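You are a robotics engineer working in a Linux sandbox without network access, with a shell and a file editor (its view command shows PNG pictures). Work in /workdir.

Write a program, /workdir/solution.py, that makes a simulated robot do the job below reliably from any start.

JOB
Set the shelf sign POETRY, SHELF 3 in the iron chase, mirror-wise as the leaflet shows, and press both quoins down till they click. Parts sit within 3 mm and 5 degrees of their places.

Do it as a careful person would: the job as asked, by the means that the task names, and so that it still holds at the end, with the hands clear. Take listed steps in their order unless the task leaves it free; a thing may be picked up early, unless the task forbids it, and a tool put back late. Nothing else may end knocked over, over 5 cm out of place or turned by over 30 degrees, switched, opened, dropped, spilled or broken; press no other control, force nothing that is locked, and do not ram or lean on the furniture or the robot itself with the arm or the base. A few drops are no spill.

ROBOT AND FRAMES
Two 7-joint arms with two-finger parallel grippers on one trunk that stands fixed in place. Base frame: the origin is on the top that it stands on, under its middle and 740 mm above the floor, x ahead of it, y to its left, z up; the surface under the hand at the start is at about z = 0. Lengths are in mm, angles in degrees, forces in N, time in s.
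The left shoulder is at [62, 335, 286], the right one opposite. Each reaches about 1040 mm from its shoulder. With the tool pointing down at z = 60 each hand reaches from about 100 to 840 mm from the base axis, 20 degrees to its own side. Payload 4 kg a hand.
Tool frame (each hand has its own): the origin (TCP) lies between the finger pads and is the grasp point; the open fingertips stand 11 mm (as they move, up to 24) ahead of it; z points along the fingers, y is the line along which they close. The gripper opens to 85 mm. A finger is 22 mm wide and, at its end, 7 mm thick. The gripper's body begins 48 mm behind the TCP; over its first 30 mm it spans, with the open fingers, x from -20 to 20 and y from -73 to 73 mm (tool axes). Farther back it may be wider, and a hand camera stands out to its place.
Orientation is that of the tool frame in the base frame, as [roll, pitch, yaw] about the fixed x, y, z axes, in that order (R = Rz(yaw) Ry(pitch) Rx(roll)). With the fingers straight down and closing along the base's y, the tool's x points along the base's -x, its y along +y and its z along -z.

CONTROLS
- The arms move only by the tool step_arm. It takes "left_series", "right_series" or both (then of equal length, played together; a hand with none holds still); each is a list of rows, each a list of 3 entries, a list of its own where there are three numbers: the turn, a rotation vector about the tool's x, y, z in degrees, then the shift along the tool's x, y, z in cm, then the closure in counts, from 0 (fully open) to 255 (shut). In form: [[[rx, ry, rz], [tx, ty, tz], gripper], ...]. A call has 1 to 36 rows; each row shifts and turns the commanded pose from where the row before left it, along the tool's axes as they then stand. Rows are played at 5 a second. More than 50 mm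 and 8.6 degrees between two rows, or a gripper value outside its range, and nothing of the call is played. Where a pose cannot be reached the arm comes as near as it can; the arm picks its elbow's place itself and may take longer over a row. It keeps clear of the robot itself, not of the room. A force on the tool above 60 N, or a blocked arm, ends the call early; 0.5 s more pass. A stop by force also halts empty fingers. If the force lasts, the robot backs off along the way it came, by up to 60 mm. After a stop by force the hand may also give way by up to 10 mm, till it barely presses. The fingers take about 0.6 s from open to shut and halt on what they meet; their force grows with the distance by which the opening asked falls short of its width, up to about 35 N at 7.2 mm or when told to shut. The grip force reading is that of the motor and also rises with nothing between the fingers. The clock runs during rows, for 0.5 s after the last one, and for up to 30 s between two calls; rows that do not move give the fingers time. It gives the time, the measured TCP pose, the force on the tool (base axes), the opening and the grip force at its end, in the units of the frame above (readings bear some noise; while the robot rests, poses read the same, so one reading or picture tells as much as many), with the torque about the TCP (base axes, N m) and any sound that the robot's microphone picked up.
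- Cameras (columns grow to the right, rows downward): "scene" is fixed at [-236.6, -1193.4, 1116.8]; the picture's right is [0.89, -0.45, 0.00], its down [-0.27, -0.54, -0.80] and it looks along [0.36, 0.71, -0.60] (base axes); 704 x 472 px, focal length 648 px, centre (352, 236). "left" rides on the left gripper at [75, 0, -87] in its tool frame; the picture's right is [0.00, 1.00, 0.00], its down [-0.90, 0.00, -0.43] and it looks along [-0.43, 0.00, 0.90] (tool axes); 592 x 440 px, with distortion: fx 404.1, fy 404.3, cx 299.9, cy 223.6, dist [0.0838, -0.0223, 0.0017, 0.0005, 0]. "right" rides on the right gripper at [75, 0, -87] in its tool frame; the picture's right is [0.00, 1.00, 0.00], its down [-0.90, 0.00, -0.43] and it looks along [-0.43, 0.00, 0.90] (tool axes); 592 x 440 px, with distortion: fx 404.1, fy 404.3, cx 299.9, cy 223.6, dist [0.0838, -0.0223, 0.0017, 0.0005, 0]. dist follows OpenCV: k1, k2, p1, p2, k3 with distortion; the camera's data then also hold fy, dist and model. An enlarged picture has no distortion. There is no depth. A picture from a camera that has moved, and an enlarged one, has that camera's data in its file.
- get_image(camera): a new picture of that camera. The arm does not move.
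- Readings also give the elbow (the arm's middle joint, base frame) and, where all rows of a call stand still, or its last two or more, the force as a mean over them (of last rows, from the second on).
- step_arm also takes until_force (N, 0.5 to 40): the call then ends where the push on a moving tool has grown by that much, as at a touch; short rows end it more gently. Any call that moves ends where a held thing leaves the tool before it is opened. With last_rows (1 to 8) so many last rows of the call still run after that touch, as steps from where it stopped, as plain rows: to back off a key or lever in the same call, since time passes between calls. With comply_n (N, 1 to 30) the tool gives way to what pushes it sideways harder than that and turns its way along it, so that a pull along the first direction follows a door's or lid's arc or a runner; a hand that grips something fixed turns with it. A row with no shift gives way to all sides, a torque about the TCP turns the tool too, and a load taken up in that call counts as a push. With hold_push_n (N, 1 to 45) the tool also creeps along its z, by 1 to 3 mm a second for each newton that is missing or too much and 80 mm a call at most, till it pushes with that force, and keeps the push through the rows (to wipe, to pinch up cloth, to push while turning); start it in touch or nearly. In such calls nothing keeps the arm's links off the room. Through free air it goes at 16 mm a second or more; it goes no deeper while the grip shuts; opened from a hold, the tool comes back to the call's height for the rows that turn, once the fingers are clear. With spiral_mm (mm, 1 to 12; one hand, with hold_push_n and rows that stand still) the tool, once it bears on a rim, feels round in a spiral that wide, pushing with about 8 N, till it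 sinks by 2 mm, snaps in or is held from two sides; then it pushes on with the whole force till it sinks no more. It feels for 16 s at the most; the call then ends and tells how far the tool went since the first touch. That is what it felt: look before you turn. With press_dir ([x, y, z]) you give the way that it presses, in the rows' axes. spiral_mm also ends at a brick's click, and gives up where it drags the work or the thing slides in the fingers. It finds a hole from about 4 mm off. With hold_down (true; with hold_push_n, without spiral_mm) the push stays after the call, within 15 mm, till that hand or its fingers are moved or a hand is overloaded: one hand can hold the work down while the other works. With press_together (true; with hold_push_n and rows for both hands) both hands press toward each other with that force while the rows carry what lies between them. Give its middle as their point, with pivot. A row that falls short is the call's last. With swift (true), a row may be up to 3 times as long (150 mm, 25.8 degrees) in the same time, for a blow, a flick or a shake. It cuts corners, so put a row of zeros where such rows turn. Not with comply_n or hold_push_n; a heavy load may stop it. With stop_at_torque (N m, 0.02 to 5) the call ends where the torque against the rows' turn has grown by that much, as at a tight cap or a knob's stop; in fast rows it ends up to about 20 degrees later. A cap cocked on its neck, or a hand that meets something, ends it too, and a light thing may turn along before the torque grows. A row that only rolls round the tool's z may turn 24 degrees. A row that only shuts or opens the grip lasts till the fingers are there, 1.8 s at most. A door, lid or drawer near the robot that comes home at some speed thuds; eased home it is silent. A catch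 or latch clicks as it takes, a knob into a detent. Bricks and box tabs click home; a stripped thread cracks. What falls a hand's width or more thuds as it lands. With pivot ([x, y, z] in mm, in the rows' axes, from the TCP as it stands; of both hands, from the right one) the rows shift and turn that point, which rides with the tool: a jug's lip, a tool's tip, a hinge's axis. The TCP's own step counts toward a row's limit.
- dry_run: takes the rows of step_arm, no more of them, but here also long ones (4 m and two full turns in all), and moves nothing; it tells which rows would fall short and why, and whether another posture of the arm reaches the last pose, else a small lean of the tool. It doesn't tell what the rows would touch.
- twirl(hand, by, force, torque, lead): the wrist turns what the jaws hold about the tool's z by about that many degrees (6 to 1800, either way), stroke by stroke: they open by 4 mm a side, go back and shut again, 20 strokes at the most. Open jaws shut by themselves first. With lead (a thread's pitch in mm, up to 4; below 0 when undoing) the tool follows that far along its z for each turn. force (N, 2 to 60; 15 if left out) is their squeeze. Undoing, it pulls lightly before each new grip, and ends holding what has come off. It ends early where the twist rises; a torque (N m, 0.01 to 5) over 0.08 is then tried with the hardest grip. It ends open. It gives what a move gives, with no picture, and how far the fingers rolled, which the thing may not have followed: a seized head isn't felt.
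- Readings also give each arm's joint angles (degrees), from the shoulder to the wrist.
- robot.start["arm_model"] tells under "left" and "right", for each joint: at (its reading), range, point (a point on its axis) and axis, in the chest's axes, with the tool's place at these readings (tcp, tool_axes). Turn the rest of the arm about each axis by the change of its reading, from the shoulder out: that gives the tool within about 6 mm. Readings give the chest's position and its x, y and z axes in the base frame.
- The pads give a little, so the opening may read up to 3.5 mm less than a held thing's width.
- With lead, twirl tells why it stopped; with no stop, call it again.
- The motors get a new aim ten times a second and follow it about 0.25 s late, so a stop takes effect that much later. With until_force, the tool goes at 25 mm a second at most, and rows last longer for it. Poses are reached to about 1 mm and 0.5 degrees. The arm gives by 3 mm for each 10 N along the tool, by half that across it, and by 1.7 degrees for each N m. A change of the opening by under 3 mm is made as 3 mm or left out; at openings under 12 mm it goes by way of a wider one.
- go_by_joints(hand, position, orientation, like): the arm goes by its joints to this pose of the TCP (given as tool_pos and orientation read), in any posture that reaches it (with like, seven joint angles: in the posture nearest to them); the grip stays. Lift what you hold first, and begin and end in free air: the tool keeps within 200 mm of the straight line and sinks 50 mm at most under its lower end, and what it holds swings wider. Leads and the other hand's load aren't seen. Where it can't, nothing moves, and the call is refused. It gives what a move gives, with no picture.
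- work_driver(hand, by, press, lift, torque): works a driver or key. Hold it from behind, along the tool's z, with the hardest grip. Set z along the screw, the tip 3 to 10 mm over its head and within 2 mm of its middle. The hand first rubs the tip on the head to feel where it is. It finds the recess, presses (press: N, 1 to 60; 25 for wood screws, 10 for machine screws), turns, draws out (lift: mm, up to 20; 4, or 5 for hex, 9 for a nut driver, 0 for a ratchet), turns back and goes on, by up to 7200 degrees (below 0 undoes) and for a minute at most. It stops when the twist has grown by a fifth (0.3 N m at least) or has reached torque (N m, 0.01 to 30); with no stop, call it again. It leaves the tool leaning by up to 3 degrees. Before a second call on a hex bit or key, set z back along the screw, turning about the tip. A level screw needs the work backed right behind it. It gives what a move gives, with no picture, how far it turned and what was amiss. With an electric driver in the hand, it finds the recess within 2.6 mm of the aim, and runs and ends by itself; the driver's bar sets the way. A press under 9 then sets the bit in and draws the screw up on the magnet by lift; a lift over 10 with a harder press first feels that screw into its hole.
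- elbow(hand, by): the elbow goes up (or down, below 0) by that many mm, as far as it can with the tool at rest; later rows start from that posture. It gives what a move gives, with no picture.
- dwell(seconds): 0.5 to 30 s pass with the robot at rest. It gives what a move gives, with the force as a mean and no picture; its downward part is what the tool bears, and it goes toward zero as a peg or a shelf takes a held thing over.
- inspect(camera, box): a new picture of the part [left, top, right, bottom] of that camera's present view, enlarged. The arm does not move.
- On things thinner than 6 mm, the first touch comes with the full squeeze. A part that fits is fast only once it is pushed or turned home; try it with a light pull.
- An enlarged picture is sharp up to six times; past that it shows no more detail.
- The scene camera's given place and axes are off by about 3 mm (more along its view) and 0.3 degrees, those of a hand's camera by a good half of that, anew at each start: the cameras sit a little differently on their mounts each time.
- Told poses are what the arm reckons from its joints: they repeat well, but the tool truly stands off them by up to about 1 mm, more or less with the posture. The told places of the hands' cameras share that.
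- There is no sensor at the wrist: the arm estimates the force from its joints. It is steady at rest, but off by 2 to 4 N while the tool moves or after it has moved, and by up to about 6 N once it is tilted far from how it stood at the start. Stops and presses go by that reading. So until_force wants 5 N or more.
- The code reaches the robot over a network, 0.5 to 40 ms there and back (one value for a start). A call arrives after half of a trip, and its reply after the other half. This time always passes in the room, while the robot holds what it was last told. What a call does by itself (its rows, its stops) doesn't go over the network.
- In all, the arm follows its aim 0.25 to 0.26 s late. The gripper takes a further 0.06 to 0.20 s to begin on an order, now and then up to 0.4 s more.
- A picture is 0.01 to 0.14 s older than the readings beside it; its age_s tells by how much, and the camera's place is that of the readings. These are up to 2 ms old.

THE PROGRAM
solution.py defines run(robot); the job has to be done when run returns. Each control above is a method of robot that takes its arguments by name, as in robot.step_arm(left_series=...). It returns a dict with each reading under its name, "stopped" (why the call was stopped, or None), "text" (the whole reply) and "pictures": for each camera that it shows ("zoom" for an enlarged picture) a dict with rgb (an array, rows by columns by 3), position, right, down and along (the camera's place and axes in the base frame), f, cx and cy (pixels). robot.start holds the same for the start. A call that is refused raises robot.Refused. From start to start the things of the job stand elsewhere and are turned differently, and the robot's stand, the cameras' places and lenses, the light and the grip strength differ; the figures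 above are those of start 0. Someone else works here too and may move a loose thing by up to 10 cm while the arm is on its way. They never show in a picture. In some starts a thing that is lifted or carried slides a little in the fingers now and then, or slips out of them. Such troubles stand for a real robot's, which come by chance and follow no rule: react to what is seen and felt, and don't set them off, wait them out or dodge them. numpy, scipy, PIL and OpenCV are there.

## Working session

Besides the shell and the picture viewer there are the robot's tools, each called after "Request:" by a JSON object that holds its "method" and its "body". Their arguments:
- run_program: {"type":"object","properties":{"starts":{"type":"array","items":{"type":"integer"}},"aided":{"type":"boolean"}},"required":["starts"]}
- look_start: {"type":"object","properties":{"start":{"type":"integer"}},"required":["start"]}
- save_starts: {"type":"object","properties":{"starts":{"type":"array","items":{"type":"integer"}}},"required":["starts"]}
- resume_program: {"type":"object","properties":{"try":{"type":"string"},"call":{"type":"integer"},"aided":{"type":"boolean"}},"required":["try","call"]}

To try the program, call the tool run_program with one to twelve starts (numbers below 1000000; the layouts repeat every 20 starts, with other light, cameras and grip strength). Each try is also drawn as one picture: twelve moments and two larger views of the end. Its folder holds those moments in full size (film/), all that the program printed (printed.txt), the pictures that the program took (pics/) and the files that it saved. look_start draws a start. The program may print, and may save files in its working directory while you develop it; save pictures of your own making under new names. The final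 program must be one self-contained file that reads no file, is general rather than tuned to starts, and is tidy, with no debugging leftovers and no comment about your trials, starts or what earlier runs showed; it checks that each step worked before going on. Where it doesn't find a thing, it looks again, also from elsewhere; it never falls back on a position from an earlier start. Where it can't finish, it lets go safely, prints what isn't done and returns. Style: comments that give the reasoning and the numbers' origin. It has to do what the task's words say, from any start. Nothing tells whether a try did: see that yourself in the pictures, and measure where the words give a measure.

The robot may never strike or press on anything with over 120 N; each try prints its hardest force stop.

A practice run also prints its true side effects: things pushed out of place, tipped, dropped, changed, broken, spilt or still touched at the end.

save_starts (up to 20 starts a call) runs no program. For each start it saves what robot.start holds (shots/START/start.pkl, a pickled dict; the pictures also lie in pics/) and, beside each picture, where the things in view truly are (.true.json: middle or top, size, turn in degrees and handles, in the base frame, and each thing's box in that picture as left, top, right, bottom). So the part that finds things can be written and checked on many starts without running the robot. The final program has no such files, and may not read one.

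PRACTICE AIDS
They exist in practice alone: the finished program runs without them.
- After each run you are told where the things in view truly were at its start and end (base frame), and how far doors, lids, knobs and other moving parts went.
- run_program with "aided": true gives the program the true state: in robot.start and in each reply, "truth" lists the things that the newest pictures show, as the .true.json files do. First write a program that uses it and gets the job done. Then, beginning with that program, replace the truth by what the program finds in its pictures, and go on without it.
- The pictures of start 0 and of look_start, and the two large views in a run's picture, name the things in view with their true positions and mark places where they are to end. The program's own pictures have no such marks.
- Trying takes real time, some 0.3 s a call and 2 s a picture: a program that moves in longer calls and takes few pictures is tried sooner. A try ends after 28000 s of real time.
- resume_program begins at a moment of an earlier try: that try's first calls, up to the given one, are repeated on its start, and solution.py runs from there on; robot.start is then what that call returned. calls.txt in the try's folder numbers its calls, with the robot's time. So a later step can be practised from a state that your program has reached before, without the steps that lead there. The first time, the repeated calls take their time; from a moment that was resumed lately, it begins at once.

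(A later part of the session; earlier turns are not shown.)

```bash
cd /workdir && cat src/55_hunt* src/60_hand*
```

```text
# ---------------------------------------------------------------------------
# Finding a part that has fallen. It may lie on any face, aslant, or on top of other
# things, so its whole pose is searched for, in views from several sides.
# ---------------------------------------------------------------------------

def box_faces(size, count=4):
    """Points spread over a box's faces, and their normals, as long as their share of area."""
    steps = (np.arange(count) + .5) / count - .5
    points, normals = [], []
    for axis, side, a, b in itertools.product(range(3), (-1, 1), steps, steps):
        points.append(np.roll((side / 2, a, b), axis) * size)
        normals.append(np.eye(3)[axis] * side * size.prod() / size[axis] / count ** 2)
    return np.array(points), np.array(normals)


class Hunt:
    DIRECTIONS = 8      # edges are sorted by direction, so that clutter across them doesn't count

    def __init__(self, scene, kind, views, middle):
        """The views are (view, the table's colour in it)."""
        self.kind, self.reach = kind, 110 + kind.size.max() / 2
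        self.charts = [Chart(view, table, middle, self.reach, 1.) for view, table in views]
        self.grid = self.charts[0].points
        self.heights = np.zeros(self.grid.shape[:2], np.float32)
        for box in sorted(scene.obstacles(), key=lambda box: corners(box)[:, 2].max()):
            hull = cv2.convexHull(np.int32(np.rint((corners(box) - self.grid[0, 0])[:, :2])))
            cv2.fillConvexPoly(self.heights, hull, corners(box)[:, 2].max())
        # The known things' places are unsure by a mm; that mustn't lift a part onto them.
        self.ground = cv2.erode(self.heights, np.ones((4, 4)))
        self.evidence = [self.weigh(scene, chart) for chart in self.charts]
        self.fronts = [self.front_in(chart.view) for chart in self.charts]
        self.edges = [self.edges_in(chart.view) for chart in self.charts]
        self.outline = Outline(solid_edges(corners((frame(), kind.size))), 12, least=4)

    def cells(self, points, eye=None):
        """The grid's cells under the points, or in line with them and the eye."""
        if eye is not None:
            points = eye + (points - eye) * (eye[2] - Chart.HEIGHT) / (eye[2] - points[..., 2:])
        index = np.clip(np.int32(points - self.grid[0, 0] + .5), 0, len(self.grid) - 1)
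        return index[..., 1], index[..., 0]

    def weigh(self, scene, chart):
        """1 where only the lost part explains the colour, -1 where it speaks against it."""
        material, masks = self.kind.material, chart.masks
        in_chase = CHASE.covers(scene.chase, chart.points, 4)
        dark = (masks['grey'] | masks['table']) & (chart.light < np.where(in_chase, -.25, -.7))
        weights = np.where(masks[material] & ~dark, 1., -1.)
        if material in ('wood', 'grey'):
            weights[dark] = -.2     # iron and shadow, but just as well ink or a shaded side
        alike = [part.box for part in scene.loose if part.kind.material == material]
        alike += moved(scene.chase, [part.box for part in scene.forme
                                     if part.kind.material == material])
        alike += scene.tall_boxes()
        if material == 'brown':
            alike += [box for tray in scene.trays for box in moved(tray, TRAY.boxes)]
        known = np.zeros_like(chart.valid)
        known[chart.valid] = chart.covered(alike, chart.valid, 2.5)
        weights[known & (weights > -1)] = 0
        # On set letters, it shows by hiding their ink.
        for part in scene.forme if material == 'wood' else ():
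            for line in part.kind.glyph[:1] if part.kind.is_letter else ():
                ink = np.zeros(weights.shape, np.uint8)
                cv2.fillPoly(ink, [np.stack(self.cells(carry(
                    scene.chase @ part.pose, np.insert(line, 2, part.kind.size[2] / 2, 1)),
                    chart.view.eye)[::-1], 1) for line in part.kind.glyph], 1)
                ink = cv2.erode(ink, np.ones((3, 3))) > 0
                weights[ink] = np.where(dark[ink], -2, 2)
        return cv2.GaussianBlur(weights * chart.valid, (0, 0), 1.5)

    def front_in(self, view):
        """For each cell, the height at which its line of sight meets a known thing."""
        front = np.zeros_like(self.heights)
        for z in range(3, 31, 3):
            ray = (self.grid - view.eye) * (view.eye[2] - z) / (view.eye[2] - Chart.HEIGHT)
            front[self.heights[self.cells(view.eye + ray)] >= z] = z
        return front

    def edges_in(self, view):
        """The edge strength across each direction, widened to 1.5 mm either way."""
        width = 2 * int(1.5 * view.focal / view.eye[2]) + 1
        steps = [np.linalg.norm(view.slopes[0] * np.cos(a) + view.slopes[1] * np.sin(a), axis=2)
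                 for a in np.arange(self.DIRECTIONS) * np.pi / self.DIRECTIONS]
        across = [np.maximum(step - np.roll(steps, self.DIRECTIONS // 2, 0)[k], 0)
                  for k, step in enumerate(steps)]
        return np.array([cv2.blur(cv2.dilate(step / (step + EDGE_STEP), np.ones((width, width))),
                                  (width, width)) for step in across])

    def sighting(self, near):
        """The middle of the most telling patch in the first view, or else this point."""
        chart, size = self.charts[0], np.sort(self.kind.size)
        patches = chart.blobs(chart.tidied(self.evidence[0] > .3, 5, 6), 60, 5 * size[1] * size[2],
                              whole=False)
        if not patches:
            return near
        return chart.points[max(patches, key=lambda patch: patch.sum() / (
            50 + np.linalg.norm((chart.points[patch].mean(0) - near)[:2])))].mean(0)

    def settle(self, axes, places):
        """The middles of parts that are turned so and lowered at these (x, y)."""
        points = np.vstack([self.outline.points, corners((frame(), self.kind.size))])
        places = np.insert(places, 2, 0, axis=1)
        points = points @ axes.transpose(0, 2, 1) + places[:, None]
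        places[:, 2] = (self.ground[self.cells(points)] - points[..., 2]).max(1)
        return places

    def likeness(self, axes, places):
        """How well each pose agrees with the colours and the edges of all views."""
        def placed(points):
            return points @ axes.transpose(0, 2, 1) + places[:, None]

        spots, areas = box_faces(self.kind.size)
        spots, points = placed(spots), placed(self.outline.points)
        ahead = placed(self.outline.points + self.outline.along)
        total = 0
        for chart, evidence, front, edges in zip(self.charts, self.evidence, self.fronts,
                                                 self.edges):
            view = chart.view
            sight = ((view.eye - places)[:, None] @ axes)[:, 0]
            sight /= np.linalg.norm(sight, axis=1, keepdims=True)
            cells = self.cells(spots, view.eye)
            shown = np.maximum(sight @ areas.T, 0) * (spots[..., 2] > front[cells] - 1)
            total += (evidence[cells] * shown).sum(1) / np.abs(areas).sum() * 4
            cells, pixels = self.cells(points, view.eye), view.project(points)
            shown = ((self.outline.faces @ sight.T).max(1).T > 0) & chart.valid[cells]
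            shown &= points[..., 2] > front[cells] - 1
            along = view.project(ahead) - pixels
            direction = np.arctan2(-along[..., 0], along[..., 1]) / np.pi * self.DIRECTIONS
            column, row = np.clip(np.int32(pixels + .5), 0, np.array(edges.shape[:0:-1]) - 1).T
            strength = edges[np.int32(np.rint(direction)) % self.DIRECTIONS, row.T, column.T]
            total += 2 * ((strength - .3) * shown).mean(1)
        return total / len(self.charts)

    def search(self, near, reach):
        """The likeliest pose of the part's box, from each face that it may lie on."""
        def poses(x, y, *angles, rest):
            axes = Rotation.from_euler('xyz', np.column_stack(angles), True).as_matrix() @ rest
            return axes, self.settle(axes, np.column_stack([x, y]))

        def misfit(values, rest):
            axes, places = poses(*values, rest=rest)
            # Of two poses that look alike, the lower one is the likelier to rest.
            return places[:, 2] / 300 - self.likeness(axes, places)

        results = []
        lean = np.degrees(np.arctan(30 / self.kind.size.max()))
        for rest in self.kind.rests[:3]:
            result = differential_evolution(
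                misfit, [(near[0] - reach, near[0] + reach), (near[1] - reach, near[1] + reach),
                         (-45, 45), (-lean, lean), (-10, 190)], args=(rest,), popsize=40,
                maxiter=70, tol=0, vectorized=True, updating='deferred', polish=False, seed=0)
            axes, places = poses(*result.x[:, None], rest=rest)
            results.append((-result.fun, frame(places[0], axes[0])))
        return results

    def printed_side(self, pose):
        """The letter's two poses whose face is on the side of this box that shows ink."""
        spots, areas = box_faces(self.kind.size, 8)
        points = carry(pose, spots * np.where(areas, 1, .85))
        inked, seen = np.zeros((2, len(points)))
        for chart, front in zip(self.charts, self.fronts):
            cells, sight = self.cells(points, chart.view.eye), chart.view.eye - pose[:3, 3]
            facing = np.sign(areas) @ (sight @ pose[:3, :3]) / np.linalg.norm(sight)
            shown = np.maximum(facing - .1, 0) * chart.valid[cells] * (points[:, 2] > front[cells])
            seen += shown
            inked += shown * ~(chart.masks['wood'] | chart.masks['brown'])[cells]
        # Ink covers a quarter of a face or more. A side that is out of sight counts as
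        # half of that, so it wins where all the others are bare.
        sides = [(inked[side].sum() + .25) / (seen[side].sum() + 2) for side in
                 (areas @ spin(Y, turn)[:, 2] > 1e-6 for turn in range(0, 360, 90))]
        axes = spin(Y, 90 * np.argmax(sides))
        return [pose @ frame(axes=axes @ spin(Z, turn)) for turn in (0, 180)]

    def refined(self, pose, blockers):
        views = [chart.view for chart in self.charts]
        lean = min(6, 300 / self.kind.size.max())
        for freedoms in 2 * (on_table(2.5, 4), [(False, Z, 2.5), (True, X, lean), (True, Y, lean)]):
            pose, score = fit(views, self.kind.outline, pose, freedoms, blockers, rounds=3)
        return score, pose

    def find(self, scene, near):
        """The part, if it is near this point."""
        results = self.search(near, 20 + self.kind.size.max() / 3)
        best, pose = max(results, key=lambda result: result[0])
        # Bare table scores about 0, a reglet in a tray of its own colour 0.6, others over 1.
        if best < .3:
            return None
        poses = (self.printed_side(pose) if self.kind.is_letter
                 else [pose for score, pose in results if score > best - .15])
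        blockers = [(middle, size - 3) for middle, size in scene.obstacles()]
        score, pose = max((self.refined(pose, blockers) for pose in poses), key=lambda r: r[0])
        # The edges of a true find score 0.65 and more.
        if score < .55:
            return None
        flat = laid_flat(self.kind, pose, scene.floor_under(pose[:3, 3]))
        if np.abs(carry(flat, self.kind.vertices) - carry(pose, self.kind.vertices)).max() < 2.5:
            pose = flat
        part = Part(self.kind, pose)
        part.has_fallen = part.examined = True
        return part


# ---------------------------------------------------------------------------
# The hands. Their fingers always close along a level line, so a pose is a place,
# a yaw (the way to the camera's side) and a tilt about that line.
# ---------------------------------------------------------------------------

SHOULDER = np.array([62., 335, 286])    # the left one
WRIST = 310.                            # behind the TCP, from the arm model
STRETCH = (255, 715)                    # wrist to shoulder: the elbow's range, less 20
TWIST = 160                             # yaw against the arm's plane: the last joint's range
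CAMERA = np.array([75, 0, -87.])
WIDE_OPEN = 85.
PAD_WIDTH, PAD_THICKNESS = 22., 7.5
# The gripper's scale, as the robot reads it: (opening, counts).
COUNTS = ((0, 255), (8.4, 230), (18, 200), (35, 150), (52.2, 100), (68.4, 50), (85, 0))


class Mishap(Exception):
    """A step went otherwise than meant; looking again may put it right."""


class Stuck(Exception):
    """There is no way on."""


def pointing(place, yaw, tilt=0.):
    return frame(place, spin(Z, yaw) @ np.diag([1, -1, -1]) @ spin(Y, tilt))


def yaw_and_tilt(pose):
    return heading(pose[:3, 1]) + 90, np.degrees(np.arctan2(pose[2, 0], -pose[2, 2]))


def tip_ahead(opening):
    """The fingers swing on 57 mm links: 11 mm ahead of the TCP when open, 24 when shut."""
    return np.sqrt(57.1 ** 2 - (opening / 2 - 6) ** 2) - 32.85


def finger_boxes(opening):
    """In the tool frame: the two pads, then the fingers' backs, knuckles and links."""
    tip, inner = tip_ahead(opening), opening / 2
    links = np.interp(opening, (0, WIDE_OPEN), (50, 33))
    return [box_between((-x, side * inner, tip - start), (x, side * (inner + thick), tip - end))
            for x, thick, start, end in ((PAD_WIDTH / 2, PAD_THICKNESS, 0, 37), (7.5, 13.5, 6, 37),
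                                         (14, 32, 36, 55), (20, links, 55, 72))
            for side in (-1, 1)]


def hand_boxes(opening):
    """The fingers, then the body, palm, wrist, and the camera with its bracket."""
    body = np.interp(opening, (0, WIDE_OPEN), (63, 73))
    return finger_boxes(opening) + [
        box_between((-20, -body, -85), (20, body, tip_ahead(opening) - 72)),
        box_between((-38, -43, -150), (38, 43, -72)),
        box_between((-47, -47, -WRIST), (47, 47, -150)),
        box_between((0, -48, -185), (75, 48, -140)),
        box_between(CAMERA - 20, CAMERA + 20)]


def in_sight(points):
    """Which points of the tool frame the camera shows, past the open fingers.

    It looks 25.5 degrees off the tool's z. The limits leave 16 px at the picture's edges.
    """
    x, y, z = np.moveaxis((points - CAMERA) @ spin(Y, -25.5), -1, 0)
    return ((np.abs(x) < .5 * z) & (np.abs(y) < .69 * z)
            & ~behind(finger_boxes(WIDE_OPEN), CAMERA, points, 3))


def pad_outline():
    """The light strips on the wide open pads. Their short ends count more: they fix x."""
    edges = []
    for side in (-1, 1):
        def edge(y0, z0, y1, z1):
            return [((11, side * y0, z0), (11, side * y1, z1), X, X, False)]
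        edges += edge(44.3, -26.3, 44.3, 5.8) + edge(49.6, -26.3, 49.6, 5.8)
        edges += 3 * edge(44.3, -26.3, 49.6, -26.3) + 2 * edge(44.3, 7.8, 49.6, 7.8)
    return Outline(edges, 1)


class Hand:
    STILL = [[0, 0, 0], [0, 0, 0]]

    def __init__(self, robot, name):
        self.robot, self.name, self.readings = robot, name, robot.start
        self.side = 1 if name == 'left' else -1
        self.shoulder = SHOULDER * (1, self.side, 1)
        self.aim = self.pose        # rows are steps from the commanded pose, so it is tracked
        self.counts = 0
        self.parked = self.heard_click = False
        self.eye = CAMERA           # the camera's place in the tool frame
        self.table = None           # the table's colour as this camera renders it

    def read(self, what):
        return self.readings[f'{self.name}_{what}']

    @property
    def pose(self):
        axes = Rotation.from_euler('xyz', self.read('orientation'), degrees=True).as_matrix()
        return frame(self.read('tool_pos'), axes)

    # -- looking

    def picture(self, box=(0, 0, 592, 440)):
        """Enlarged pictures come without distortion, even those of the whole view."""
        return self.robot.inspect(camera=self.name, box=list(box))['pictures']['zoom']

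    def view(self, zoom_on=None):
        pose = self.pose
        fingers = moved(pose, finger_boxes(self.read('opening')))
        view = View(self.picture(), carry(pose, self.eye), fingers)
        if zoom_on is None:
            return view
        pixels = view.project(corners(zoom_on))
        low, high = pixels.min(0) - 25, pixels.max(0) + 25
        box = np.clip([*low, *high], (0, 0, 60, 60), (532, 380, 592, 440))
        return View(self.picture(box.tolist()), view.eye, fingers)

    def calibrate(self):
        """The camera sits up to 5 mm off its given place; the open pads show by how much."""
        picture = dict(self.picture())
        self.table = table_colour(View(picture, CAMERA))
        for axis in ('right', 'down', 'along'):
            picture[axis] = np.array(picture[axis]) @ self.pose[:3, :3]
        pads, score = max((fit([View(picture, CAMERA)], pad_outline(), frame(z * Z),
                               [(False, axis, 5) for axis in (X, Y, Z)], rounds=5)
                           for z in (-4, 0, 4)), key=lambda result: result[1])
        if score > .6:
            self.eye = CAMERA - pads[:3, 3]

    # -- planning ways. In polar terms round the shoulder a way neither cuts in too near
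    # it nor winds the last joint past its end.

    def polar(self, pose, twist_near=0.):
        out = pose[:3, 3] - self.shoulder
        yaw, tilt = yaw_and_tilt(pose)
        twist = twist_near + wrapped(yaw - heading(out) - twist_near)
        return np.array([np.hypot(*out[:2]), heading(out), pose[2, 3], twist, tilt])

    def from_polar(self, radius, azimuth, z, twist, tilt):
        place = self.shoulder * (X + Y) + spin(Z, azimuth) @ (radius, 0, z)
        return pointing(place, azimuth + twist, tilt)

    @property
    def twist(self):
        """The last joint tells which way round the hand is wound."""
        return self.polar(self.aim, -self.side * self.read('joint angles')[6])[3]

    def strain(self, pose):
        """A rough price for holding this pose; infinite where it is plainly out of reach."""
        wrist = carry(pose, -WRIST * Z) - self.shoulder
        stretch, twist = np.linalg.norm(wrist), abs(self.polar(pose)[3])
        if not STRETCH[0] < stretch < STRETCH[1] or np.hypot(*wrist[:2]) < 200 or twist > TWIST:
            return np.inf
        return max(0, abs(stretch - 480) - 150) / 8 + max(0, twist - 110) / 8

    def route(self, start, goal, obstacles, boxes, twist=0.):
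        """Poses from start to goal that keep the boxes (tool frame) clear, or None."""
        ends = self.polar(start, twist), self.polar(goal)
        # No gap is asked on the way that the two ends don't have themselves.
        gap = min(10, *(clearance(moved(end, boxes), obstacles) - 1 for end in (start, goal)))
        detours = [[]] + [[(min(end[0], radius) if radius < 450 else radius, end[1],
                            max(end[2], height), end[3], 0) for end in ends]
                          for height in (0, 160, 300) for radius in (380, 450, 300)]
        for detour in detours:
            stops, poses = np.array([ends[0], *detour, ends[1]]), []
            for a, b in zip(stops, stops[1:]):
                steps = 1 + int(np.abs((b - a) / (40, 5, 40, 14, 7)).max())
                poses += [self.from_polar(*(a + (b - a) * (k + 1) / steps)) for k in range(steps)]
            stretches = [np.linalg.norm(carry(pose, -WRIST * Z) - self.shoulder) for pose in poses]
            if (STRETCH[0] - 10 < min(stretches) and max(stretches) < STRETCH[1] + 10
                    and all(clearance(moved(pose, boxes), obstacles) >= gap for pose in poses)):
                return poses[:-1] + [goal]
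        return None

    def rows(self, poses, mm=45., degrees=8.):
        """The rows from the present aim through the poses. A mere roll may be faster."""
        rows, here = [], self.aim
        for pose in poses:
            turn = Rotation.from_matrix(here[:3, :3].T @ pose[:3, :3]).as_rotvec(degrees=True)
            shift = pose[:3, 3] - here[:3, 3]
            count = 1 + int(max(np.linalg.norm(shift) / mm, np.linalg.norm(turn) / degrees))
            axes = here[:3, :3]
            for _ in range(count):
                rows.append([(turn / count).tolist(), (shift @ axes / count / 10).tolist(),
                             self.counts])
                axes = axes @ spin(turn / count, 1)
            here = pose
        return rows

    def can_follow(self, *legs):
        """The robot's own word on joint limits and on keeping clear of itself."""
        some = [pose for leg in legs for pose in leg[::-1][::1 + len(leg) // 14][::-1]]
        try:
            reply = self.robot.dry_run(**{f'{self.name}_series': self.rows(some, 1e4, 170)})
        except self.robot.Refused:
            return False
        return 'every row is in reach' in reply['text']

    # -- moving

    def play(self, rows, **options):
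        """Play rows, 36 a call; return why they were stopped, if they were."""
        for first in range(0, len(rows), 36):
            self.readings = self.robot.step_arm(
                **{f'{self.name}_series': rows[first:first + 36]}, **options)
            self.heard_click |= any(sound in str(self.readings.get('heard'))
                                    for sound in ('snap', 'click'))
            if self.readings['stopped']:
                self.aim = self.pose
                return self.readings['stopped']
        return None

    def move(self, poses, mm=45., **options):
        """Go through the poses; return what kept the hand from the last one, if anything."""
        stopped = self.play(self.rows(poses, mm), **options)
        if stopped:
            return stopped
        self.aim, pose = poses[-1], self.pose
        if np.linalg.norm((pose - self.aim)[:3, 3]) > 8 or angle_between(pose, self.aim) > 4:
            self.aim = pose
            return 'it fell short'
        return None

    def go(self, poses, mm=45., **options):
        """Move through free air."""
        stopped = self.move(poses, mm, **options)
        if stopped:
            raise Mishap(f'the {self.name} hand stopped: {stopped}')
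        # Friction leaves the arm up to 1 mm off its aim at random, while a stop leaves
        # the tracked aim off for good. Taking a part of each miss sorts out the two.
        turn = Rotation.from_matrix(self.pose[:3, :3] @ self.aim[:3, :3].T).as_rotvec(degrees=True)
        self.aim = frame(.7 * self.aim[:3, 3] + .3 * self.pose[:3, 3],
                         spin(turn, .3) @ self.aim[:3, :3])

    @property
    def is_contorted(self):
        """Rows let the elbow drift, at worst till the upper arm leans back over the shoulder."""
        joints = self.read('joint angles')
        return joints[1] < 0 or abs(joints[2]) > 90

    def swing_to(self, pose):
        """Go by joints, high in the air, into the plain posture with the elbow up."""
        _, azimuth, _, twist, _ = self.polar(pose)
        try:
            self.readings = self.robot.go_by_joints(
                hand=self.name, position=pose[:3, 3].tolist(),
                orientation=Rotation.from_matrix(pose[:3, :3]).as_euler('xyz', True).tolist(),
                like=[-self.side * azimuth, 25, 0, 90, 0, 80, -self.side * twist])
        except self.robot.Refused as refusal:
            raise Mishap(f'the {self.name} hand could not swing over: {refusal}') from None
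        self.aim = self.pose

    def grips(self, width):
        """The pads give, so the opening may read up to 3.5 mm less than the width."""
        return -3.5 < self.read('opening') - width < 2.5

    def set_opening(self, opening, now=True):
        """Without now, the fingers go there during the next move."""
        self.counts = int(round(np.interp(opening, *zip(*COUNTS))))
        if now:
            self.play([[*self.STILL, self.counts]])
```

```bash
cd /workdir && cat src/70_plan*
```

```text
# ---------------------------------------------------------------------------
# Where each part belongs, and the moves that get it there
# ---------------------------------------------------------------------------

HOVER = 45.         # carried this much higher, a part clears letters in a tray by 16 mm
SET_DOWN = 1.2      # a part is let go this far up, as the tool's height is unsure by 1 mm


class Slot:
    """A part's home in the chase's frame, and where along it the fingers may hold it."""

    def __init__(self, name, x, y, offsets, turn=0, gap=0.):
        self.kind, self.offsets = KINDS[name], offsets
        # How far under its top the fingertips go. They have to stay above what is beside it,
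        # so a deeper grip means a higher drop. Beside the first line there is only the rim.
        self.depth = 5.5 + (RELIEF + 3 * (y > 20)) * self.kind.is_letter
        self.home = at_rest(self.kind, spin(Z, turn), (x, y), CHASE.floor)
        self.release = shifted(self.home, -gap * Y)

    def shortfall(self, part):
        """How far a part in the chase has yet to go toward the right wall and the far one."""
        return (corners((self.home, self.kind.size)).min(0) - corners(part.box).min(0))[:2]

    def takes(self, part):
        """Whether a part in the chase lies so near that a push or two will bring it home."""
        near = 3 if self.kind.is_quoin else 10
        return (part.kind is self.kind and part.is_upright
                and abs(part.place[2] - self.home[2, 3]) < 2
                and min(map(part.strays_from, (self.release, self.home))) < near)


def leaflet_slots():
    """The leaflet's steps. Mirrored, the lines read from the right wall leftward."""
    slots, far = [], FAR_WALL
    for line in (['quad', *'POETRY', 'quad'], [*'SHELF', 'word space', '3']):
        right = RIGHT_WALL
        for name in line:
            width = KINDS[name].size[0]
            # The pads stay 2 mm short of the neighbour; more, if they lean towards it.
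            offset = min(0, (width - PAD_WIDTH) / 2 - 2)
            slots.append(Slot(name, right - width / 2, far - 17, (offset, offset - 3)))
            right -= width
        middle = RIGHT_WALL - KINDS['long reglet'].size[0] / 2
        if 'word space' in line:
            # Only over the word space is the line low enough to leave room for a finger.
            slots.append(Slot('long reglet', middle, far - 41, [slots[-2].home[0, 3] - middle + 1]))
        else:
            # Here there is no such room: the reglet is put down short and pushed home.
            slots.append(Slot('long reglet', middle, far - 41, (0, -20, 20), gap=18))
        far -= 48
    # The short reglet is held beside the low quad. The quoins lie between the lugs.
    return slots + [Slot('short reglet', RIGHT_WALL - 167, FAR_WALL - 48, (21,), turn=90),
                    Slot('blue quoin', 7.5 - RIGHT_WALL, 6.8, (0,), turn=90),
                    Slot('red quoin', 14.8, 7.5 - FAR_WALL, (0,))]


SLOTS = leaflet_slots()


class Move:
    """Which hand takes a part at which pose, how far opened, and where it puts it."""

    def __init__(self, hand, part, pick, opening):
        self.hand, self.part, self.pick, self.opening = hand, part, pick, opening
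        # The part's pose in the tool frame, once the pads have centred it and turned it square.
        hold = np.linalg.inv(pick) @ part.pose
        self.hold = frame(hold[:3, 3] * (X + Z), squared(hold[:3, :3], Y))
        self.width = width_for(frame(), (self.hold, part.kind.size))
        self.put = None
        self.slot = None    # stays None for a move to a free spot


def width_for(tool, box):
    return np.abs(tool[:3, 1] @ box[0][:3, :3]) @ box[1]


def gripping(box, tip, yaw, tilt):
    """The tool's pose whose fingertips end at this point once they hold the box."""
    tool = pointing(tip, yaw, tilt)
    return tool @ frame(-tip_ahead(min(width_for(tool, box), WIDE_OPEN)) * Z)


def lowest(boxes):
    return min(corners(box)[:, 2].min() for box in boxes)


def room(tool, opening, obstacles):
    """The hand's least gap to the obstacles. Its bulk, roughly modelled, counts 5 mm less."""
    boxes = moved(tool, hand_boxes(opening))
    fingers, bulk = boxes[:4], boxes[4:]
    return min(clearance(fingers, obstacles), clearance(bulk, obstacles) - 5, lowest(bulk) - 5)


def release_opening(width):
    return min(WIDE_OPEN, width + 6)


class Planner:
    def __init__(self, scene, hands, make_way):
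        self.scene, self.hands, self.make_way = scene, hands, make_way

    # -- grips: each is (price, tool pose, the tool's pose at the slot or its tilt at a spot)

    def setting_grips(self, part, slot):
        """Shallow grips across the line, as the fingers have to stay above the walls."""
        kind = part.kind
        poses = [pose for pose in (part.pose @ frame(axes=axes) for axes in kind.alike)
                 if pose[2, 2] > .9]
        for offset, yaw, tilt in itertools.product(slot.offsets, (0, 180), (0, 12, -12, 24, -24)):
            tip = (offset, 0, kind.size[2] / 2 - slot.depth)
            grip = gripping((frame(), kind.size), tip, yaw, tilt)
            price = abs(tilt) / 2 + abs(offset - slot.offsets[0]) / 3
            for pose in poses:
                yield price, pose @ grip, self.scene.chase @ slot.release @ grip

    @staticmethod
    def level_yaws(part):
        """The yaws at which the fingers close on two faces that are within 25 degrees of upright."""
        return [heading(axis) + turn for axis, width in zip(part.pose[:3, :3].T, part.kind.size)
                if abs(axis[2]) < .42 and width < WIDE_OPEN - 10 for turn in (90, 270)]

    @staticmethod
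    def tip_over_middle(part, up, tilt, margin):
        """How far above the part's middle the tips must end for the pads to clear the table."""
        half_height = np.abs(up @ part.pose[:3, :3]) @ part.kind.size / 2
        return max(-4, margin + PAD_WIDTH / 2 * abs(np.sin(np.radians(tilt))) - half_height)

    def rolling_grips(self, part):
        """Grips from which a quarter turn about the fingers' line brings the top up.

        The hand starts low on the camera's side and ends with the camera on top.
        """
        tops = [part.pose[:3, :3] @ axes[:, 2] for axes in part.kind.alike]
        for yaw, tilt in itertools.product(self.level_yaws(part), (-30, -24, -36)):
            ahead = spin(Z, yaw)[:, 0]
            if all(top[2] < -.9 for top in tops) or any(top @ ahead > .9 for top in tops):
                tip = (part.place + Z * self.tip_over_middle(part, Z, tilt, 1.5)
                       + ahead * self.tip_over_middle(part, ahead, tilt + 90, 1.5))
                yield abs(tilt + 30) / 2, gripping(part.box, tip, yaw, tilt), tilt + 90

    def shifting_grips(self, part):
        """Any grip that will do to take a part out of a tight spot."""
        for yaw, tilt in itertools.product(self.level_yaws(part), (0, 15, -15, 30, -30, 45, 60)):
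            # Of its own axes, the one along the pads' width, and the one that is nearest up.
            ahead, up = (np.argmax(np.abs(way @ part.pose[:3, :3]))
                         for way in (spin(Z, yaw)[:, 0], Z))
            length = part.kind.size[ahead]
            deep = self.tip_over_middle(part, Z, tilt, 2.5)
            shallow = part.kind.size[up] / 2 - 5 - RELIEF * (part.kind.is_letter and up == 2)
            # At least 7 mm of the pads' width stay on the part.
            offsets = np.linspace(-1, 1, 7 + 4 * (length > 60)) * min(length / 2 + 4, 40)
            for along, height in itertools.product(offsets, {deep, max(deep, shallow)}):
                tip = part.place + part.pose[:3, ahead] * along + Z * height
                yield (abs(tilt) / 3 + 25 * abs(along) / length + (height - deep) / 2,
                       gripping(part.box, tip, yaw, tilt), tilt)

    def next_grips(self, part, slot):
        """The grips that bring it on. Of a fallen quoin, foot and top aren't known yet."""
        if part.is_upright:
            return () if part.has_fallen else self.setting_grips(part, slot)
        if part.is_flat and not (part.has_fallen and part.kind.is_quoin):
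            return self.rolling_grips(part)
        return ()

    # -- sifting them

    def drop_at(self, put, width):
        """How far above its seat a part has to be let go, for the fingers to clear the rest."""
        forme = [(slot.home, slot.kind.size) for slot in SLOTS[:len(self.scene.forme)]]
        obstacles = moved(self.scene.chase, CHASE.boxes + forme) + self.scene.tall_boxes()
        for drop in np.arange(SET_DOWN, 8.5, .5):
            if all(room(shifted(put, drop * Z), opening, obstacles) > 1.4
                   for opening in (width, release_opening(width))):
                return drop
        return None

    def picks(self, part, grips, obstacles, gap):
        """(move, aim) for the grips that a hand reaches with this gap to spare, best first."""
        priced = []
        for (price, pick, aim), hand in itertools.product(grips, self.hands):
            price += hand.strain(pick) + (hand.strain(aim) if np.ndim(aim) else 0)
            # Changing hands, and winding the wrist, take time.
            price += 5 * hand.parked + abs(hand.polar(pick)[3] - hand.twist) / 100
            if price < np.inf:
                priced.append((price, hand, pick, aim))
        for _, hand, pick, aim in sorted(priced, key=lambda entry: entry[0]):
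            width = width_for(pick, part.box)
            opening = next((opening for opening in np.minimum(WIDE_OPEN, [width + 16, width + 9])
                            if min(room(shifted(pick, up * Z), opening, obstacles)
                                   for up in (0, HOVER)) > gap), None)
            if opening and (not np.ndim(aim) or self.drop_at(aim, width)):
                yield Move(hand, part, pick, opening), aim

    def free_spots(self, part, obstacles):
        """Spots on the bare table before the robot, where either hand works well."""
        side = max(part.kind.size) * .75 + 50
        spots = [np.array([x, y, 0]) for x in range(190, 500, 30) for y in range(-390, 391, 30)]
        spots = [spot for spot in spots
                 if clearance([(frame(spot), np.array([side, side, 60]))], obstacles) > 0]
        return sorted(spots, key=lambda spot: np.linalg.norm(spot - part.place))

    def puts_on_table(self, move, tilt, slot, obstacles):
        """Poses that leave the part flat on a free spot from which its next move is easy."""
        hand, kind = move.hand, move.part.kind
        for spot in self.free_spots(move.part, obstacles):
            for twist in sorted(range(-150, 151, 30), key=abs):
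                pose = pointing(spot, heading(spot - hand.shoulder) + twist, tilt) @ move.hold
                later = Part(kind, laid_flat(kind, frame(spot, pose[:3, :3]), 0))
                put = later.pose @ np.linalg.inv(move.hold)
                pads = lowest(moved(put, finger_boxes(move.width)))
                put = shifted(put, (SET_DOWN + max(0, 1 - pads)) * Z)
                if (hand.strain(put) < 5 and room(put, move.opening, obstacles) > 6
                        and clearance([later.box], obstacles) > 15
                        and (later.needs_tipping or any(
                            self.picks(later, self.next_grips(later, slot), obstacles, 4)))):
                    yield put

    def is_playable(self, move, put, obstacles):
        """Whether there is a clear way for the whole move, and the robot can follow it."""
        hand, hover = move.hand, shifted(move.pick, HOVER * Z)
        there = hand.route(hand.aim, hover, obstacles, hand_boxes(move.opening), hand.twist)
        onward = hand.route(hover, shifted(put, HOVER * Z), obstacles,
                            hand_boxes(move.width) + [(move.hold, move.part.kind.size)])
        if not (there and onward):
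            return False
        self.make_way(hand)
        return hand.can_follow(there, [move.pick, hover], onward, [put])

    def plan(self, part, slot):
        """The part's next move: to its slot or the right way up, else out of its corner."""
        obstacles = self.scene.obstacles(but=part)
        for grips, gap in ((self.next_grips(part, slot), 3), (self.shifting_grips(part), 3),
                           (self.next_grips(part, slot), 1), (self.shifting_grips(part), 1)):
            for move, aim in itertools.islice(self.picks(part, grips, obstacles, gap), 24):
                if np.ndim(aim):
                    puts, move.slot = [shifted(aim, self.drop_at(aim, move.width) * Z)], slot
                else:
                    puts = itertools.islice(self.puts_on_table(move, aim, slot, obstacles), 0, 40, 8)
                for move.put in puts:
                    if self.is_playable(move, move.put, obstacles):
                        return move
        return None

    def reach_any(self, options):
        """The first (hand, pose, way there) of these (price, hand, pose) that can be played."""
        obstacles = self.scene.obstacles()
        priced = [(price + hand.strain(pose) + 5 * hand.parked, hand, pose)
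                  for price, hand, pose in options]
        for price, hand, pose in sorted(priced, key=lambda entry: entry[0]):
            if price < np.inf and room(pose, WIDE_OPEN, obstacles) > 5:
                way = hand.route(hand.aim, pose, obstacles, hand_boxes(WIDE_OPEN), hand.twist)
                if way:
                    self.make_way(hand)
                    if hand.can_follow(way):
                        return hand, pose, way
        return None
```

```bash
cd /workdir && cat src/80_job*
```

```text
# ---------------------------------------------------------------------------
# The job
# ---------------------------------------------------------------------------

ALOFT = 310.        # the leaflet's top is at 265, and going by joints may sink 50 mm
OVERVIEW = 330.     # a camera this high shows 150 mm all round: farther than things get moved
TOUCH = 9.          # a touch, well above the 2 to 4 N by which the force reading is off
OVERSHOOT = 3.      # the arm gives 1.7 N a mm, so this pushes with 5 N; the chase slides at 13
PUSH_BACK = PAD_WIDTH / 2 + 4       # a push begins with the pads' edge 4 mm short of the part
# Where the left hand stands for a look over the table, and the right one opposite.
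# From 410 mm up, these views overlap by half and cover all that the hands can reach.
SURVEY = [(360, y, 410) for y in (90, 225, 360, 490)]
CLOSER_SURVEYS = [[(x, y, 300) for y in (20, 170, 320, 470)] for x in (430, 300)]


class Job:
    def __init__(self, robot):
        self.hands = [Hand(robot, name) for name in ('left', 'right')]
        self.scene = Scene()
        self.planner = Planner(self.scene, self.hands, self.make_way)
        self.held = None        # the move whose part is between the fingers
        self.missing = None     # a part that has fallen, as it was last known
        self.in_doubt = True    # whether the chase needs a fresh look
        self.locked = []        # the slots of the quoins that have clicked

    # -- getting about

    def travel(self, hand, goal, load=()):
        boxes = hand_boxes(hand.read('opening')) + list(load)
        way = hand.route(hand.aim, goal, self.scene.obstacles(), boxes, hand.twist)
        if way is None:
            raise Mishap(f'no clear way for the {hand.name} hand')
        hand.parked = False
        hand.go(way)

    @staticmethod
    def lookout(hand, x, y, z):
        """A pose on the hand's own side whose camera looks straight down."""
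        return pointing((x, hand.side * y, z), -90 * hand.side, 22)

    def go_aloft(self, hand, goal):
        """Rise above the leaflet, then swing to the goal."""
        radius, azimuth, z, twist, _ = hand.polar(hand.aim, hand.twist)
        if z < ALOFT - 30:
            try:
                self.travel(hand, hand.from_polar(np.clip(radius, 330, 400), azimuth, ALOFT,
                                                  np.clip(twist, -130, 130), 0))
            except Mishap:
                if hand.pose[2, 3] < ALOFT / 2:
                    raise
        hand.parked = False
        hand.swing_to(goal)

    def park(self, hand):
        if not hand.parked:
            self.go_aloft(hand, self.lookout(hand, *SURVEY[-1]))
            hand.parked = True

    def make_way(self, hand):
        for other in self.hands:
            if other is not hand:
                self.park(other)

    def rise(self, hand):
        """Go straight up till the fingertips are above all that lies about."""
        tips = carry(hand.aim, tip_ahead(hand.read('opening')) * Z)
        if tips[2] < HOVER + 10:
            hand.go([shifted(hand.aim, (HOVER + 12 - tips[2]) * Z)])

    # -- looking

    def survey(self, stations):
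        """Look over the table from these (x, y, z) and their mirror images."""
        charts = []
        for hand in self.hands:
            self.make_way(hand)
            hand.set_opening(WIDE_OPEN)
            for station in stations:
                self.go_aloft(hand, self.lookout(hand, *station))
                if hand.table is None:
                    hand.calibrate()
                view = hand.view()
                charts.append(Chart(view, hand.table, view.eye, .8 * view.eye[2], 1.25))
        self.scene.find_fixtures(charts)
        self.scene.update(charts)

    def look_down_on(self, box, height, near=None, bearing=None):
        """Bring a camera over the box, by choice with the hand and yaw of the move near.

        With a bearing, it looks from that side, 30 degrees off the vertical.
        Return the hand, or None if neither gets there.
        """
        if bearing is None:
            asides = [0 * X] + [spin(Z, turn) @ X * .4 for turn in range(0, 360, 60)]
        else:
            asides = [spin(Z, bearing + turn) @ X * .6 for turn in (0, -25, 25)]
        middle, options = box[0][:3, 3], []
        points = np.vstack([middle, corners(box)])
        for aside, hand in itertools.product(asides, self.hands):
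            eye = middle * (X + Y) + (aside + Z) * height
            if behind(self.scene.tall_boxes(), eye, middle[None], 20).any():
                continue
            for turn, tilt in itertools.product(range(-180, 180, 30), (25, 16, 8, -5, 45)):
                yaw = turn + yaw_and_tilt(near.pick if near else hand.aim)[0]
                pose = pointing(eye, yaw, tilt) @ frame(-CAMERA)
                shown = in_sight(carry(np.linalg.inv(pose), points))
                # All in sight comes first, then the asked direction, then the least way to go.
                if shown[0]:
                    options.append((20 * (~shown).sum() + 12 * (aside is not asides[0])
                                    + 12 * bool(near and near.hand is not hand)
                                    + abs(turn) / 20 + abs(tilt - 22) / 5, hand, pose))
        found = self.planner.reach_any(options)
        if found is None:
            return None
        hand, _, way = found
        hand.set_opening(WIDE_OPEN, now=False)
        hand.parked = False
        hand.go(way)
        return hand

    def examine(self, part, near=None):
        """Look at a part from close by, and recognise it afresh. Failing that, look round it."""
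        scene = self.scene
        known = [other for other in scene.loose if other is not part]
        if part.has_fallen or part.kind.is_letter and not part.is_upright:
            scene.loose, self.missing = known, part
            return
        for height in (max(175, 1.7 * part.kind.size.max()), OVERVIEW):
            hand = self.look_down_on(part.box, height, near)
            scene.loose = [other for other in scene.loose if other is not part]
            if hand is None:
                continue
            scene.update([Chart(hand.view(), hand.table, part.place, .8 * height, height / 250)])
            found = [new for new in scene.loose
                     if new not in known and np.linalg.norm((new.place - part.place)[:2]) < 35]
            for new in found:
                new.examined = True
                if new.kind.is_quoin:
                    new.pose = tell_bevel(hand.view(zoom_on=new.box), new)
            if any(new.kind is not LUMP for new in found):
                break

    def hunt(self, kind, place):
        """A part that has fallen near the place, sought from high up and then from four sides."""
        scene, known = self.scene, list(self.scene.loose)
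        hand = self.look_down_on((frame(place), np.array([140, 140, 0])), OVERVIEW)
        if hand is None:
            return None
        views = [(hand.view(), hand.table)]
        # Letters that the surveys missed must not be taken for it. But whatever else
        # is new in this view may be the fallen part, misjudged.
        scene.update([Chart(*views[0], place, 240, 1.25)])
        scene.loose = [part for part in scene.loose if part in known or not (
            part.kind in (kind, LUMP) or part.kind.material == kind.material != 'wood')]
        near = Hunt(scene, kind, views, place).sighting(place)
        # From 205 mm up, the fingers clear a part that lies on top of the letters.
        length, facing = kind.size.max(), yaw_and_tilt(hand.aim)[0]
        for bearing in facing + np.arange(0, 360, 90):
            hand = self.look_down_on((frame(near), np.array([length, length, 20])),
                                     max(205, 1.7 * length), bearing=bearing)
            if hand:
                views.append((hand.view(), hand.table))
        return Hunt(scene, kind, views, near).find(scene, near)

    def track_down(self):
        """Find the part that has fallen. Where that fails, a survey will follow."""
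        scene, kind, place = self.scene, self.missing.kind, self.missing.place * (X + Y)
        part = self.hunt(kind, place)
        if part is None and CHASE.covers(scene.chase, place, 80):
            part = self.hunt(kind, scene.chase[:3, 3])
        self.missing = None
        if part:
            in_chase = Part(kind, np.linalg.inv(scene.chase) @ part.pose)
            if SLOTS[len(scene.forme)].takes(in_chase):
                scene.forme.append(in_chase)
            else:
                scene.loose.append(part)

    def find(self, kind):
        """The loose parts of this kind, looking ever farther for one if need be."""
        scene = self.scene

        def candidates():
            return [part for part in scene.loose if part.kind is kind]

        for stations in (SURVEY, *CLOSER_SURVEYS, None):
            # What wasn't recognised, or was seen more often than it exists, may be it.
            for part in scene.suspects(kind):
                if not candidates() and part in scene.loose:
                    self.examine(part)
            # What a close look can't tell either may be it, knocked over.
            for lump in [part for part in scene.loose if part.kind is LUMP and part.examined]:
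                if not candidates() and lump in scene.loose and stations is not SURVEY:
                    scene.loose.remove(lump)
                    scene.loose.append(self.hunt(kind, lump.place) or lump)
            if candidates():
                return sorted(candidates(), key=lambda part: not part.examined)
            if stations:
                scene.loose = [part for part in scene.loose if part.examined]
                self.survey(stations)
        raise Stuck(f'the {kind.name} is nowhere to be seen')

    def check_chase(self, view, hiding=()):
        if not self.scene.refit_chase(view, hiding):
            raise Mishap('the chase is not where it was')

    def check_forme(self, view):
        self.check_chase(view)
        self.in_doubt |= self.scene.forme[-1] in self.scene.measure_forme(view)

    def review(self):
        """Look straight into the chase. A last part that isn't at its place counts as fallen."""
        scene = self.scene
        # While the chase is empty, this is also the best look at which way its lugs lie.
        turns = (0,) if scene.forme else (0, 180)
        for stations in (None, SURVEY, *CLOSER_SURVEYS):
            if stations:
                self.survey(stations)
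            if scene.chase is not None:
                hand = self.look_down_on((scene.chase, np.append(CHASE.size, 0)), 280)
                if hand and scene.refit_chase(view := hand.view(), turns=turns):
                    break
        else:
            raise Stuck('the chase is nowhere to be seen')
        self.in_doubt = False
        amiss = scene.measure_forme(view, reach=6)
        if amiss and amiss[-1] is scene.forme[-1] and not self.locked:
            part = scene.forme.pop()
            self.missing = Part(part.kind, scene.chase @ part.pose)

    # -- handling

    def pick_up(self, move):
        hand, part = move.hand, move.part
        hand.set_opening(move.opening, now=False)
        self.travel(hand, shifted(move.pick, HOVER * Z))
        others = [(middle, size - 3) for middle, size in self.scene.obstacles(but=part)]
        pose, score = fit([hand.view()], part.kind.outline, part.pose, on_table(4, 5), others)
        part.examined = False       # whatever goes wrong from here on, look again
        if score < .5 or np.linalg.norm(pose[:3, 3] - part.place) > 3 + part.has_fallen:
            raise Mishap(f'the {part.kind.name} is not where it was')
        move.pick = pose @ np.linalg.inv(part.pose) @ move.pick
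        hand.go([shifted(move.pick, 25 * Z)])
        hand.go([move.pick], until_force=TOUCH)
        missed_by = (move.pick - hand.pose)[:3, 3] @ move.pick[:3, :3]
        move.hold = shifted(move.hold, missed_by * (X + Z))
        hand.set_opening(0)
        if not hand.grips(move.width):
            hand.set_opening(move.opening)
            raise Mishap(f'the fingers did not close on the {part.kind.name}')
        self.scene.loose.remove(part)
        self.held = move
        hand.go([shifted(hand.aim, HOVER * Z)])

    def carry_over(self, move):
        self.travel(move.hand, shifted(move.put, HOVER * Z), [(move.hold, move.part.kind.size)])

    @staticmethod
    def check_hold(move, view):
        """A part may have slid down in the fingers. The camera tells that to within 1.5 mm."""
        tool = move.hand.pose
        pose, _ = fit([view], move.part.kind.outline, tool @ move.hold, [(False, Z, 5)])
        if pose[2, 3] < (tool @ move.hold)[2, 3] - 1.5:
            move.hold = np.linalg.inv(tool) @ pose

    def let_go(self, move):
        hand = move.hand
        hand.move([hand.pose])      # take the push off first, or the fingers would flick the part
        hand.set_opening(release_opening(move.width))
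        self.held = None

    def put_on_table(self, move):
        hand, kind = move.hand, move.part.kind
        hand.go([shifted(move.put, 20 * Z)])
        hand.move([move.put], until_force=TOUCH)
        pose = hand.pose @ move.hold
        self.let_go(move)
        self.scene.loose.append(Part(kind, laid_flat(kind, pose, self.scene.floor_under(pose[:3, 3]))))
        self.rise(hand)

    def put_back(self):
        """After a mishap, set the held part down to grip it afresh, or note that it has fallen."""
        move = self.held
        hand = move.hand
        hand.set_opening(0)
        if hand.read('opening') < 4:
            self.held, self.missing = None, Part(move.part.kind, hand.pose @ move.hold)
            return
        if move.slot:
            move.put, move.slot = shifted(move.pick, SET_DOWN * Z), None
        self.rise(hand)
        self.carry_over(move)
        self.put_on_table(move)

    def put_in_chase(self, move):
        """Lower the part 3 mm or more short of its neighbours, and slide it against them."""
        hand, slot, scene = move.hand, move.slot, self.scene
        size, view = slot.kind.size, hand.view()
        self.check_hold(move, view)
        self.check_chase(view, [(hand.pose @ move.hold, size)])
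        right, far = scene.chase[:3, :2].T
        seat = scene.chase @ slot.release
        put = min((seat @ frame(axes=axes) @ np.linalg.inv(move.hold) for axes in slot.kind.alike),
                  key=lambda pose: angle_between(pose, move.put))
        drop = max(SET_DOWN, move.put[2, 3] - put[2, 3])
        if slot.kind.is_quoin:
            # Its foot passes over the lugs till its side meets the reglet, then goes down.
            inward = right if slot.home[0, 3] < -80 else far
            level = (RIM + 1.5 - CHASE.floor) * Z
            start = level - 3 * inward
            slides = [level + 1.5 * inward, level + .5 * inward, drop * Z]
        else:
            neighbours = moved(scene.chase, CHASE.boxes[1:]) + scene.forme_boxes()
            start = drop * Z + max(
                (-x * right - y * far for x in range(3, 10) for y in range(3, 8)),
                key=lambda by: clearance([(shifted(seat, by), size)], neighbours, 2.7)
                - np.linalg.norm(by) / 50)
            snug = drop * Z + (OVERSHOOT - 1) * far
            slides = [snug + start @ right * right, snug + OVERSHOOT * right]
        hand.heard_click = False
        hand.go([shifted(put, start * (X + Y) + 26 * Z)])
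        if stopped := hand.move([shifted(put, start)], until_force=TOUCH):
            # A touch a little early is the floor: the part has slid. Walls are 11 mm higher.
            early = hand.pose[2, 3] - put[2, 3] - start[2]
            if early > 5 or not hand.grips(move.width):
                raise Mishap(f'the {slot.kind.name} stopped on its way down: {stopped}')
            put = shifted(put, (early + .5) * Z)
        hand.move([shifted(put, by) for by in slides], mm=3, until_force=TOUCH + 3)
        if hand.pose[2, 3] - put[2, 3] > drop + 5:
            raise Mishap(f'the {slot.kind.name} did not go down')
        self.let_go(move)
        scene.forme.append(Part(slot.kind, slot.release))
        if slot.kind.is_quoin and hand.heard_click:
            self.locked.append(slot)
        self.rise(hand)
        self.check_forme(hand.view())

    def bring_on(self, parts):
        """Make the next move with one of these parts, or take the look that has to come first."""
        if parts[0].needs_tipping and parts[0].examined and self.tip_over(parts[0]):
            return
        slot = next(slot for slot in SLOTS[len(self.scene.forme):] if slot.kind is parts[0].kind)
        move = next(filter(None, (self.planner.plan(part, slot) for part in parts)), None)
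        part = move.part if move else parts[0]
        if not part.examined:
            self.examine(part, move)
            return
        if move is None:
            raise Stuck(f'no hand can get at the {slot.kind.name}')
        self.pick_up(move)
        self.carry_over(move)
        if move.slot:
            self.put_in_chase(move)
        else:
            self.put_on_table(move)

    # -- pushing with the shut fingers

    def shut_fingers_over(self, tip, yaw):
        """Bring some hand's shut fingertips over the point; return the hand and its pose there."""
        poses = [pointing(tip + (tip_ahead(0) + HOVER) * Z, yaw + turn) for turn in (0, 180)]
        found = self.planner.reach_any([(0, hand, pose) for hand in self.hands for pose in poses])
        if found is None:
            raise Mishap('no hand reaches there')
        hand, hover, way = found
        hand.set_opening(0, now=False)
        hand.parked = False
        hand.go(way + [hover] * 3)
        return hand, shifted(hover, -HOVER * Z)

    def push(self, tip, way, stroke):
        """Lower the shut fingertips to the point, and go through the stroke's offsets from there."""
        hand, start = self.shut_fingers_over(tip, heading(way))
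        hand.go([shifted(start, 28 * Z)])
        hand.go([start], until_force=TOUCH)
        hand.move([shifted(start, by) for by in stroke], mm=4, until_force=TOUCH + 3)
        hand.go([shifted(hand.pose, -4 * way)])
        self.rise(hand)
        return hand

    def has_room_at(self, tip, way):
        return room(pointing(tip + tip_ahead(0) * Z, heading(way)), 0, self.scene.obstacles()) > 1.4

    def tip_over(self, part):
        """Tip a reglet up from its side, if there is room; return whether there was.

        Its upper edge rises 8 mm till it topples. A push that rises with it doesn't bind.
        """
        _, thickness, width = part.kind.size
        for way in (part.pose[:3, 2], -part.pose[:3, 2]):
            tip = part.place - way * (width / 2 + PUSH_BACK) + (2.5 - thickness / 2) * Z
            tipped = frame(part.place + way * (width + thickness) / 2 + (width - thickness) / 2 * Z,
                           spin(np.cross(Z, way), 90) @ part.pose[:3, :3])
            landing = [(shifted(tipped, 6 * way + 3 * Z), part.kind.size)]
            if self.has_room_at(tip, way) and clearance(landing, self.scene.obstacles(but=part)) > 2:
                part.examined = False
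                self.push(tip, way, [4 * way, 22 * way + 14 * Z])
                part.pose, part.has_fallen = tipped, False
                return True
        return False

    def push_home(self, part, slot):
        """Push a set part toward the right wall or the far one with the edge of the shut fingers.

        They reach down as far as there is room, for pushed near its top a reglet would tip over.
        """
        scene, short = self.scene, slot.shortfall(part)
        part.pushes += 1
        axis = short.argmax()
        way, spot = scene.chase[:3, axis], part.place * (X + Y)
        spot[axis] = corners(part.box)[:, axis].min() - PUSH_BACK
        for z in (CHASE.floor + 2.5, RIM + 1.5):
            tip = carry(scene.chase, spot + z * Z)
            if self.has_room_at(tip, way):
                hand = self.push(tip, way, [way * (4 + short[axis] + OVERSHOOT)])
                part.pose = shifted(slot.home, (part.pose - slot.home)[:3, 3] * np.eye(3)[1 - axis])
                self.check_forme(hand.view())
                return

    def press_quoin(self, slot):
        """Press on its middle, ever harder till it clicks: push fits take 5 to 45 N."""
        quoin = self.scene.chase @ slot.home
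        hand, press = self.shut_fingers_over(carry(quoin, slot.kind.size[2] / 2 * Z),
                                             heading(quoin[:3, 0]))
        self.check_chase(hand.view())
        hand.heard_click = False
        hand.go([shifted(press, 20 * Z)])
        hand.move([shifted(press, -3 * Z)], until_force=6)
        for force in (20, 32, 45):
            if not hand.heard_click:
                hand.play([[*hand.STILL, hand.counts]] * 8, hold_push_n=force)
        if not hand.heard_click:
            # The force reading may be 4 N too high. 2.5 mm more add 8 N.
            hand.play([[[0, 0, 0], [0, 0, .25], hand.counts]])
        # The push leaves the commanded pose up to 25 mm under the measured one.
        hand.aim = hand.pose
        hand.play(hand.rows([shifted(hand.aim, 55 * Z)]))
        hand.aim = hand.pose
        if not hand.heard_click:
            raise Mishap(f'the {slot.kind.name} did not click')
        self.locked.append(slot)

    # -- the whole

    def step(self):
        """Do the most pressing thing that is left to do."""
        scene = self.scene
        if self.held:
            self.put_back()
            return
        for hand in self.hands:
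            self.rise(hand)
            if hand.is_contorted:
                self.park(hand)
        fallen = [part for part in scene.loose if part.has_fallen]
        # The job allows 3 mm; the cameras measure to about 1.
        short = [(part, slot) for part, slot in zip(scene.forme, SLOTS[:-2])
                 if slot.shortfall(part).max() > 2.8 and part.pushes < 3]
        if self.missing:
            self.track_down()
        elif fallen:
            self.bring_on(fallen[:1])
        elif self.in_doubt:
            self.review()
        elif short:
            self.push_home(*short[-1])
        elif len(scene.forme) < len(SLOTS):
            self.bring_on(self.find(SLOTS[len(scene.forme)].kind))
        else:
            self.press_quoin(next(slot for slot in SLOTS[-2:] if slot not in self.locked))

    def work(self):
        steps = collections.Counter()
        while len(self.locked) < 2:
            # A part takes two to six steps, and a fall adds about as many.
            stage = len(self.scene.forme) + len(self.locked)
            steps[stage] += 1
            if steps[stage] > 40:
                raise Stuck('there is no headway')
            try:
                self.step()
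            except Mishap as mishap:
                print(f'{mishap}; looking again')
                self.in_doubt = True

    def wind_up(self):
        """Set down what is still held, take the hands clear, and tell what is left undone."""
        for action in (lambda: self.held and self.put_back(), *(
                lambda hand=hand: (self.rise(hand), self.park(hand)) for hand in self.hands)):
            try:
                action()
            except Mishap as mishap:
                print(mishap)
        for slot in SLOTS[len(self.scene.forme):]:
            print(f'Not done: the {slot.kind.name} is not set.')
        for slot in SLOTS[-2:]:
            if slot not in self.locked:
                print(f'Not done: the {slot.kind.name} has not clicked.')


def run(robot):
    job = Job(robot)
    try:
        job.work()
    except Stuck as stuck:
        print(f'Giving up: {stuck}.')
    job.wind_up()
```

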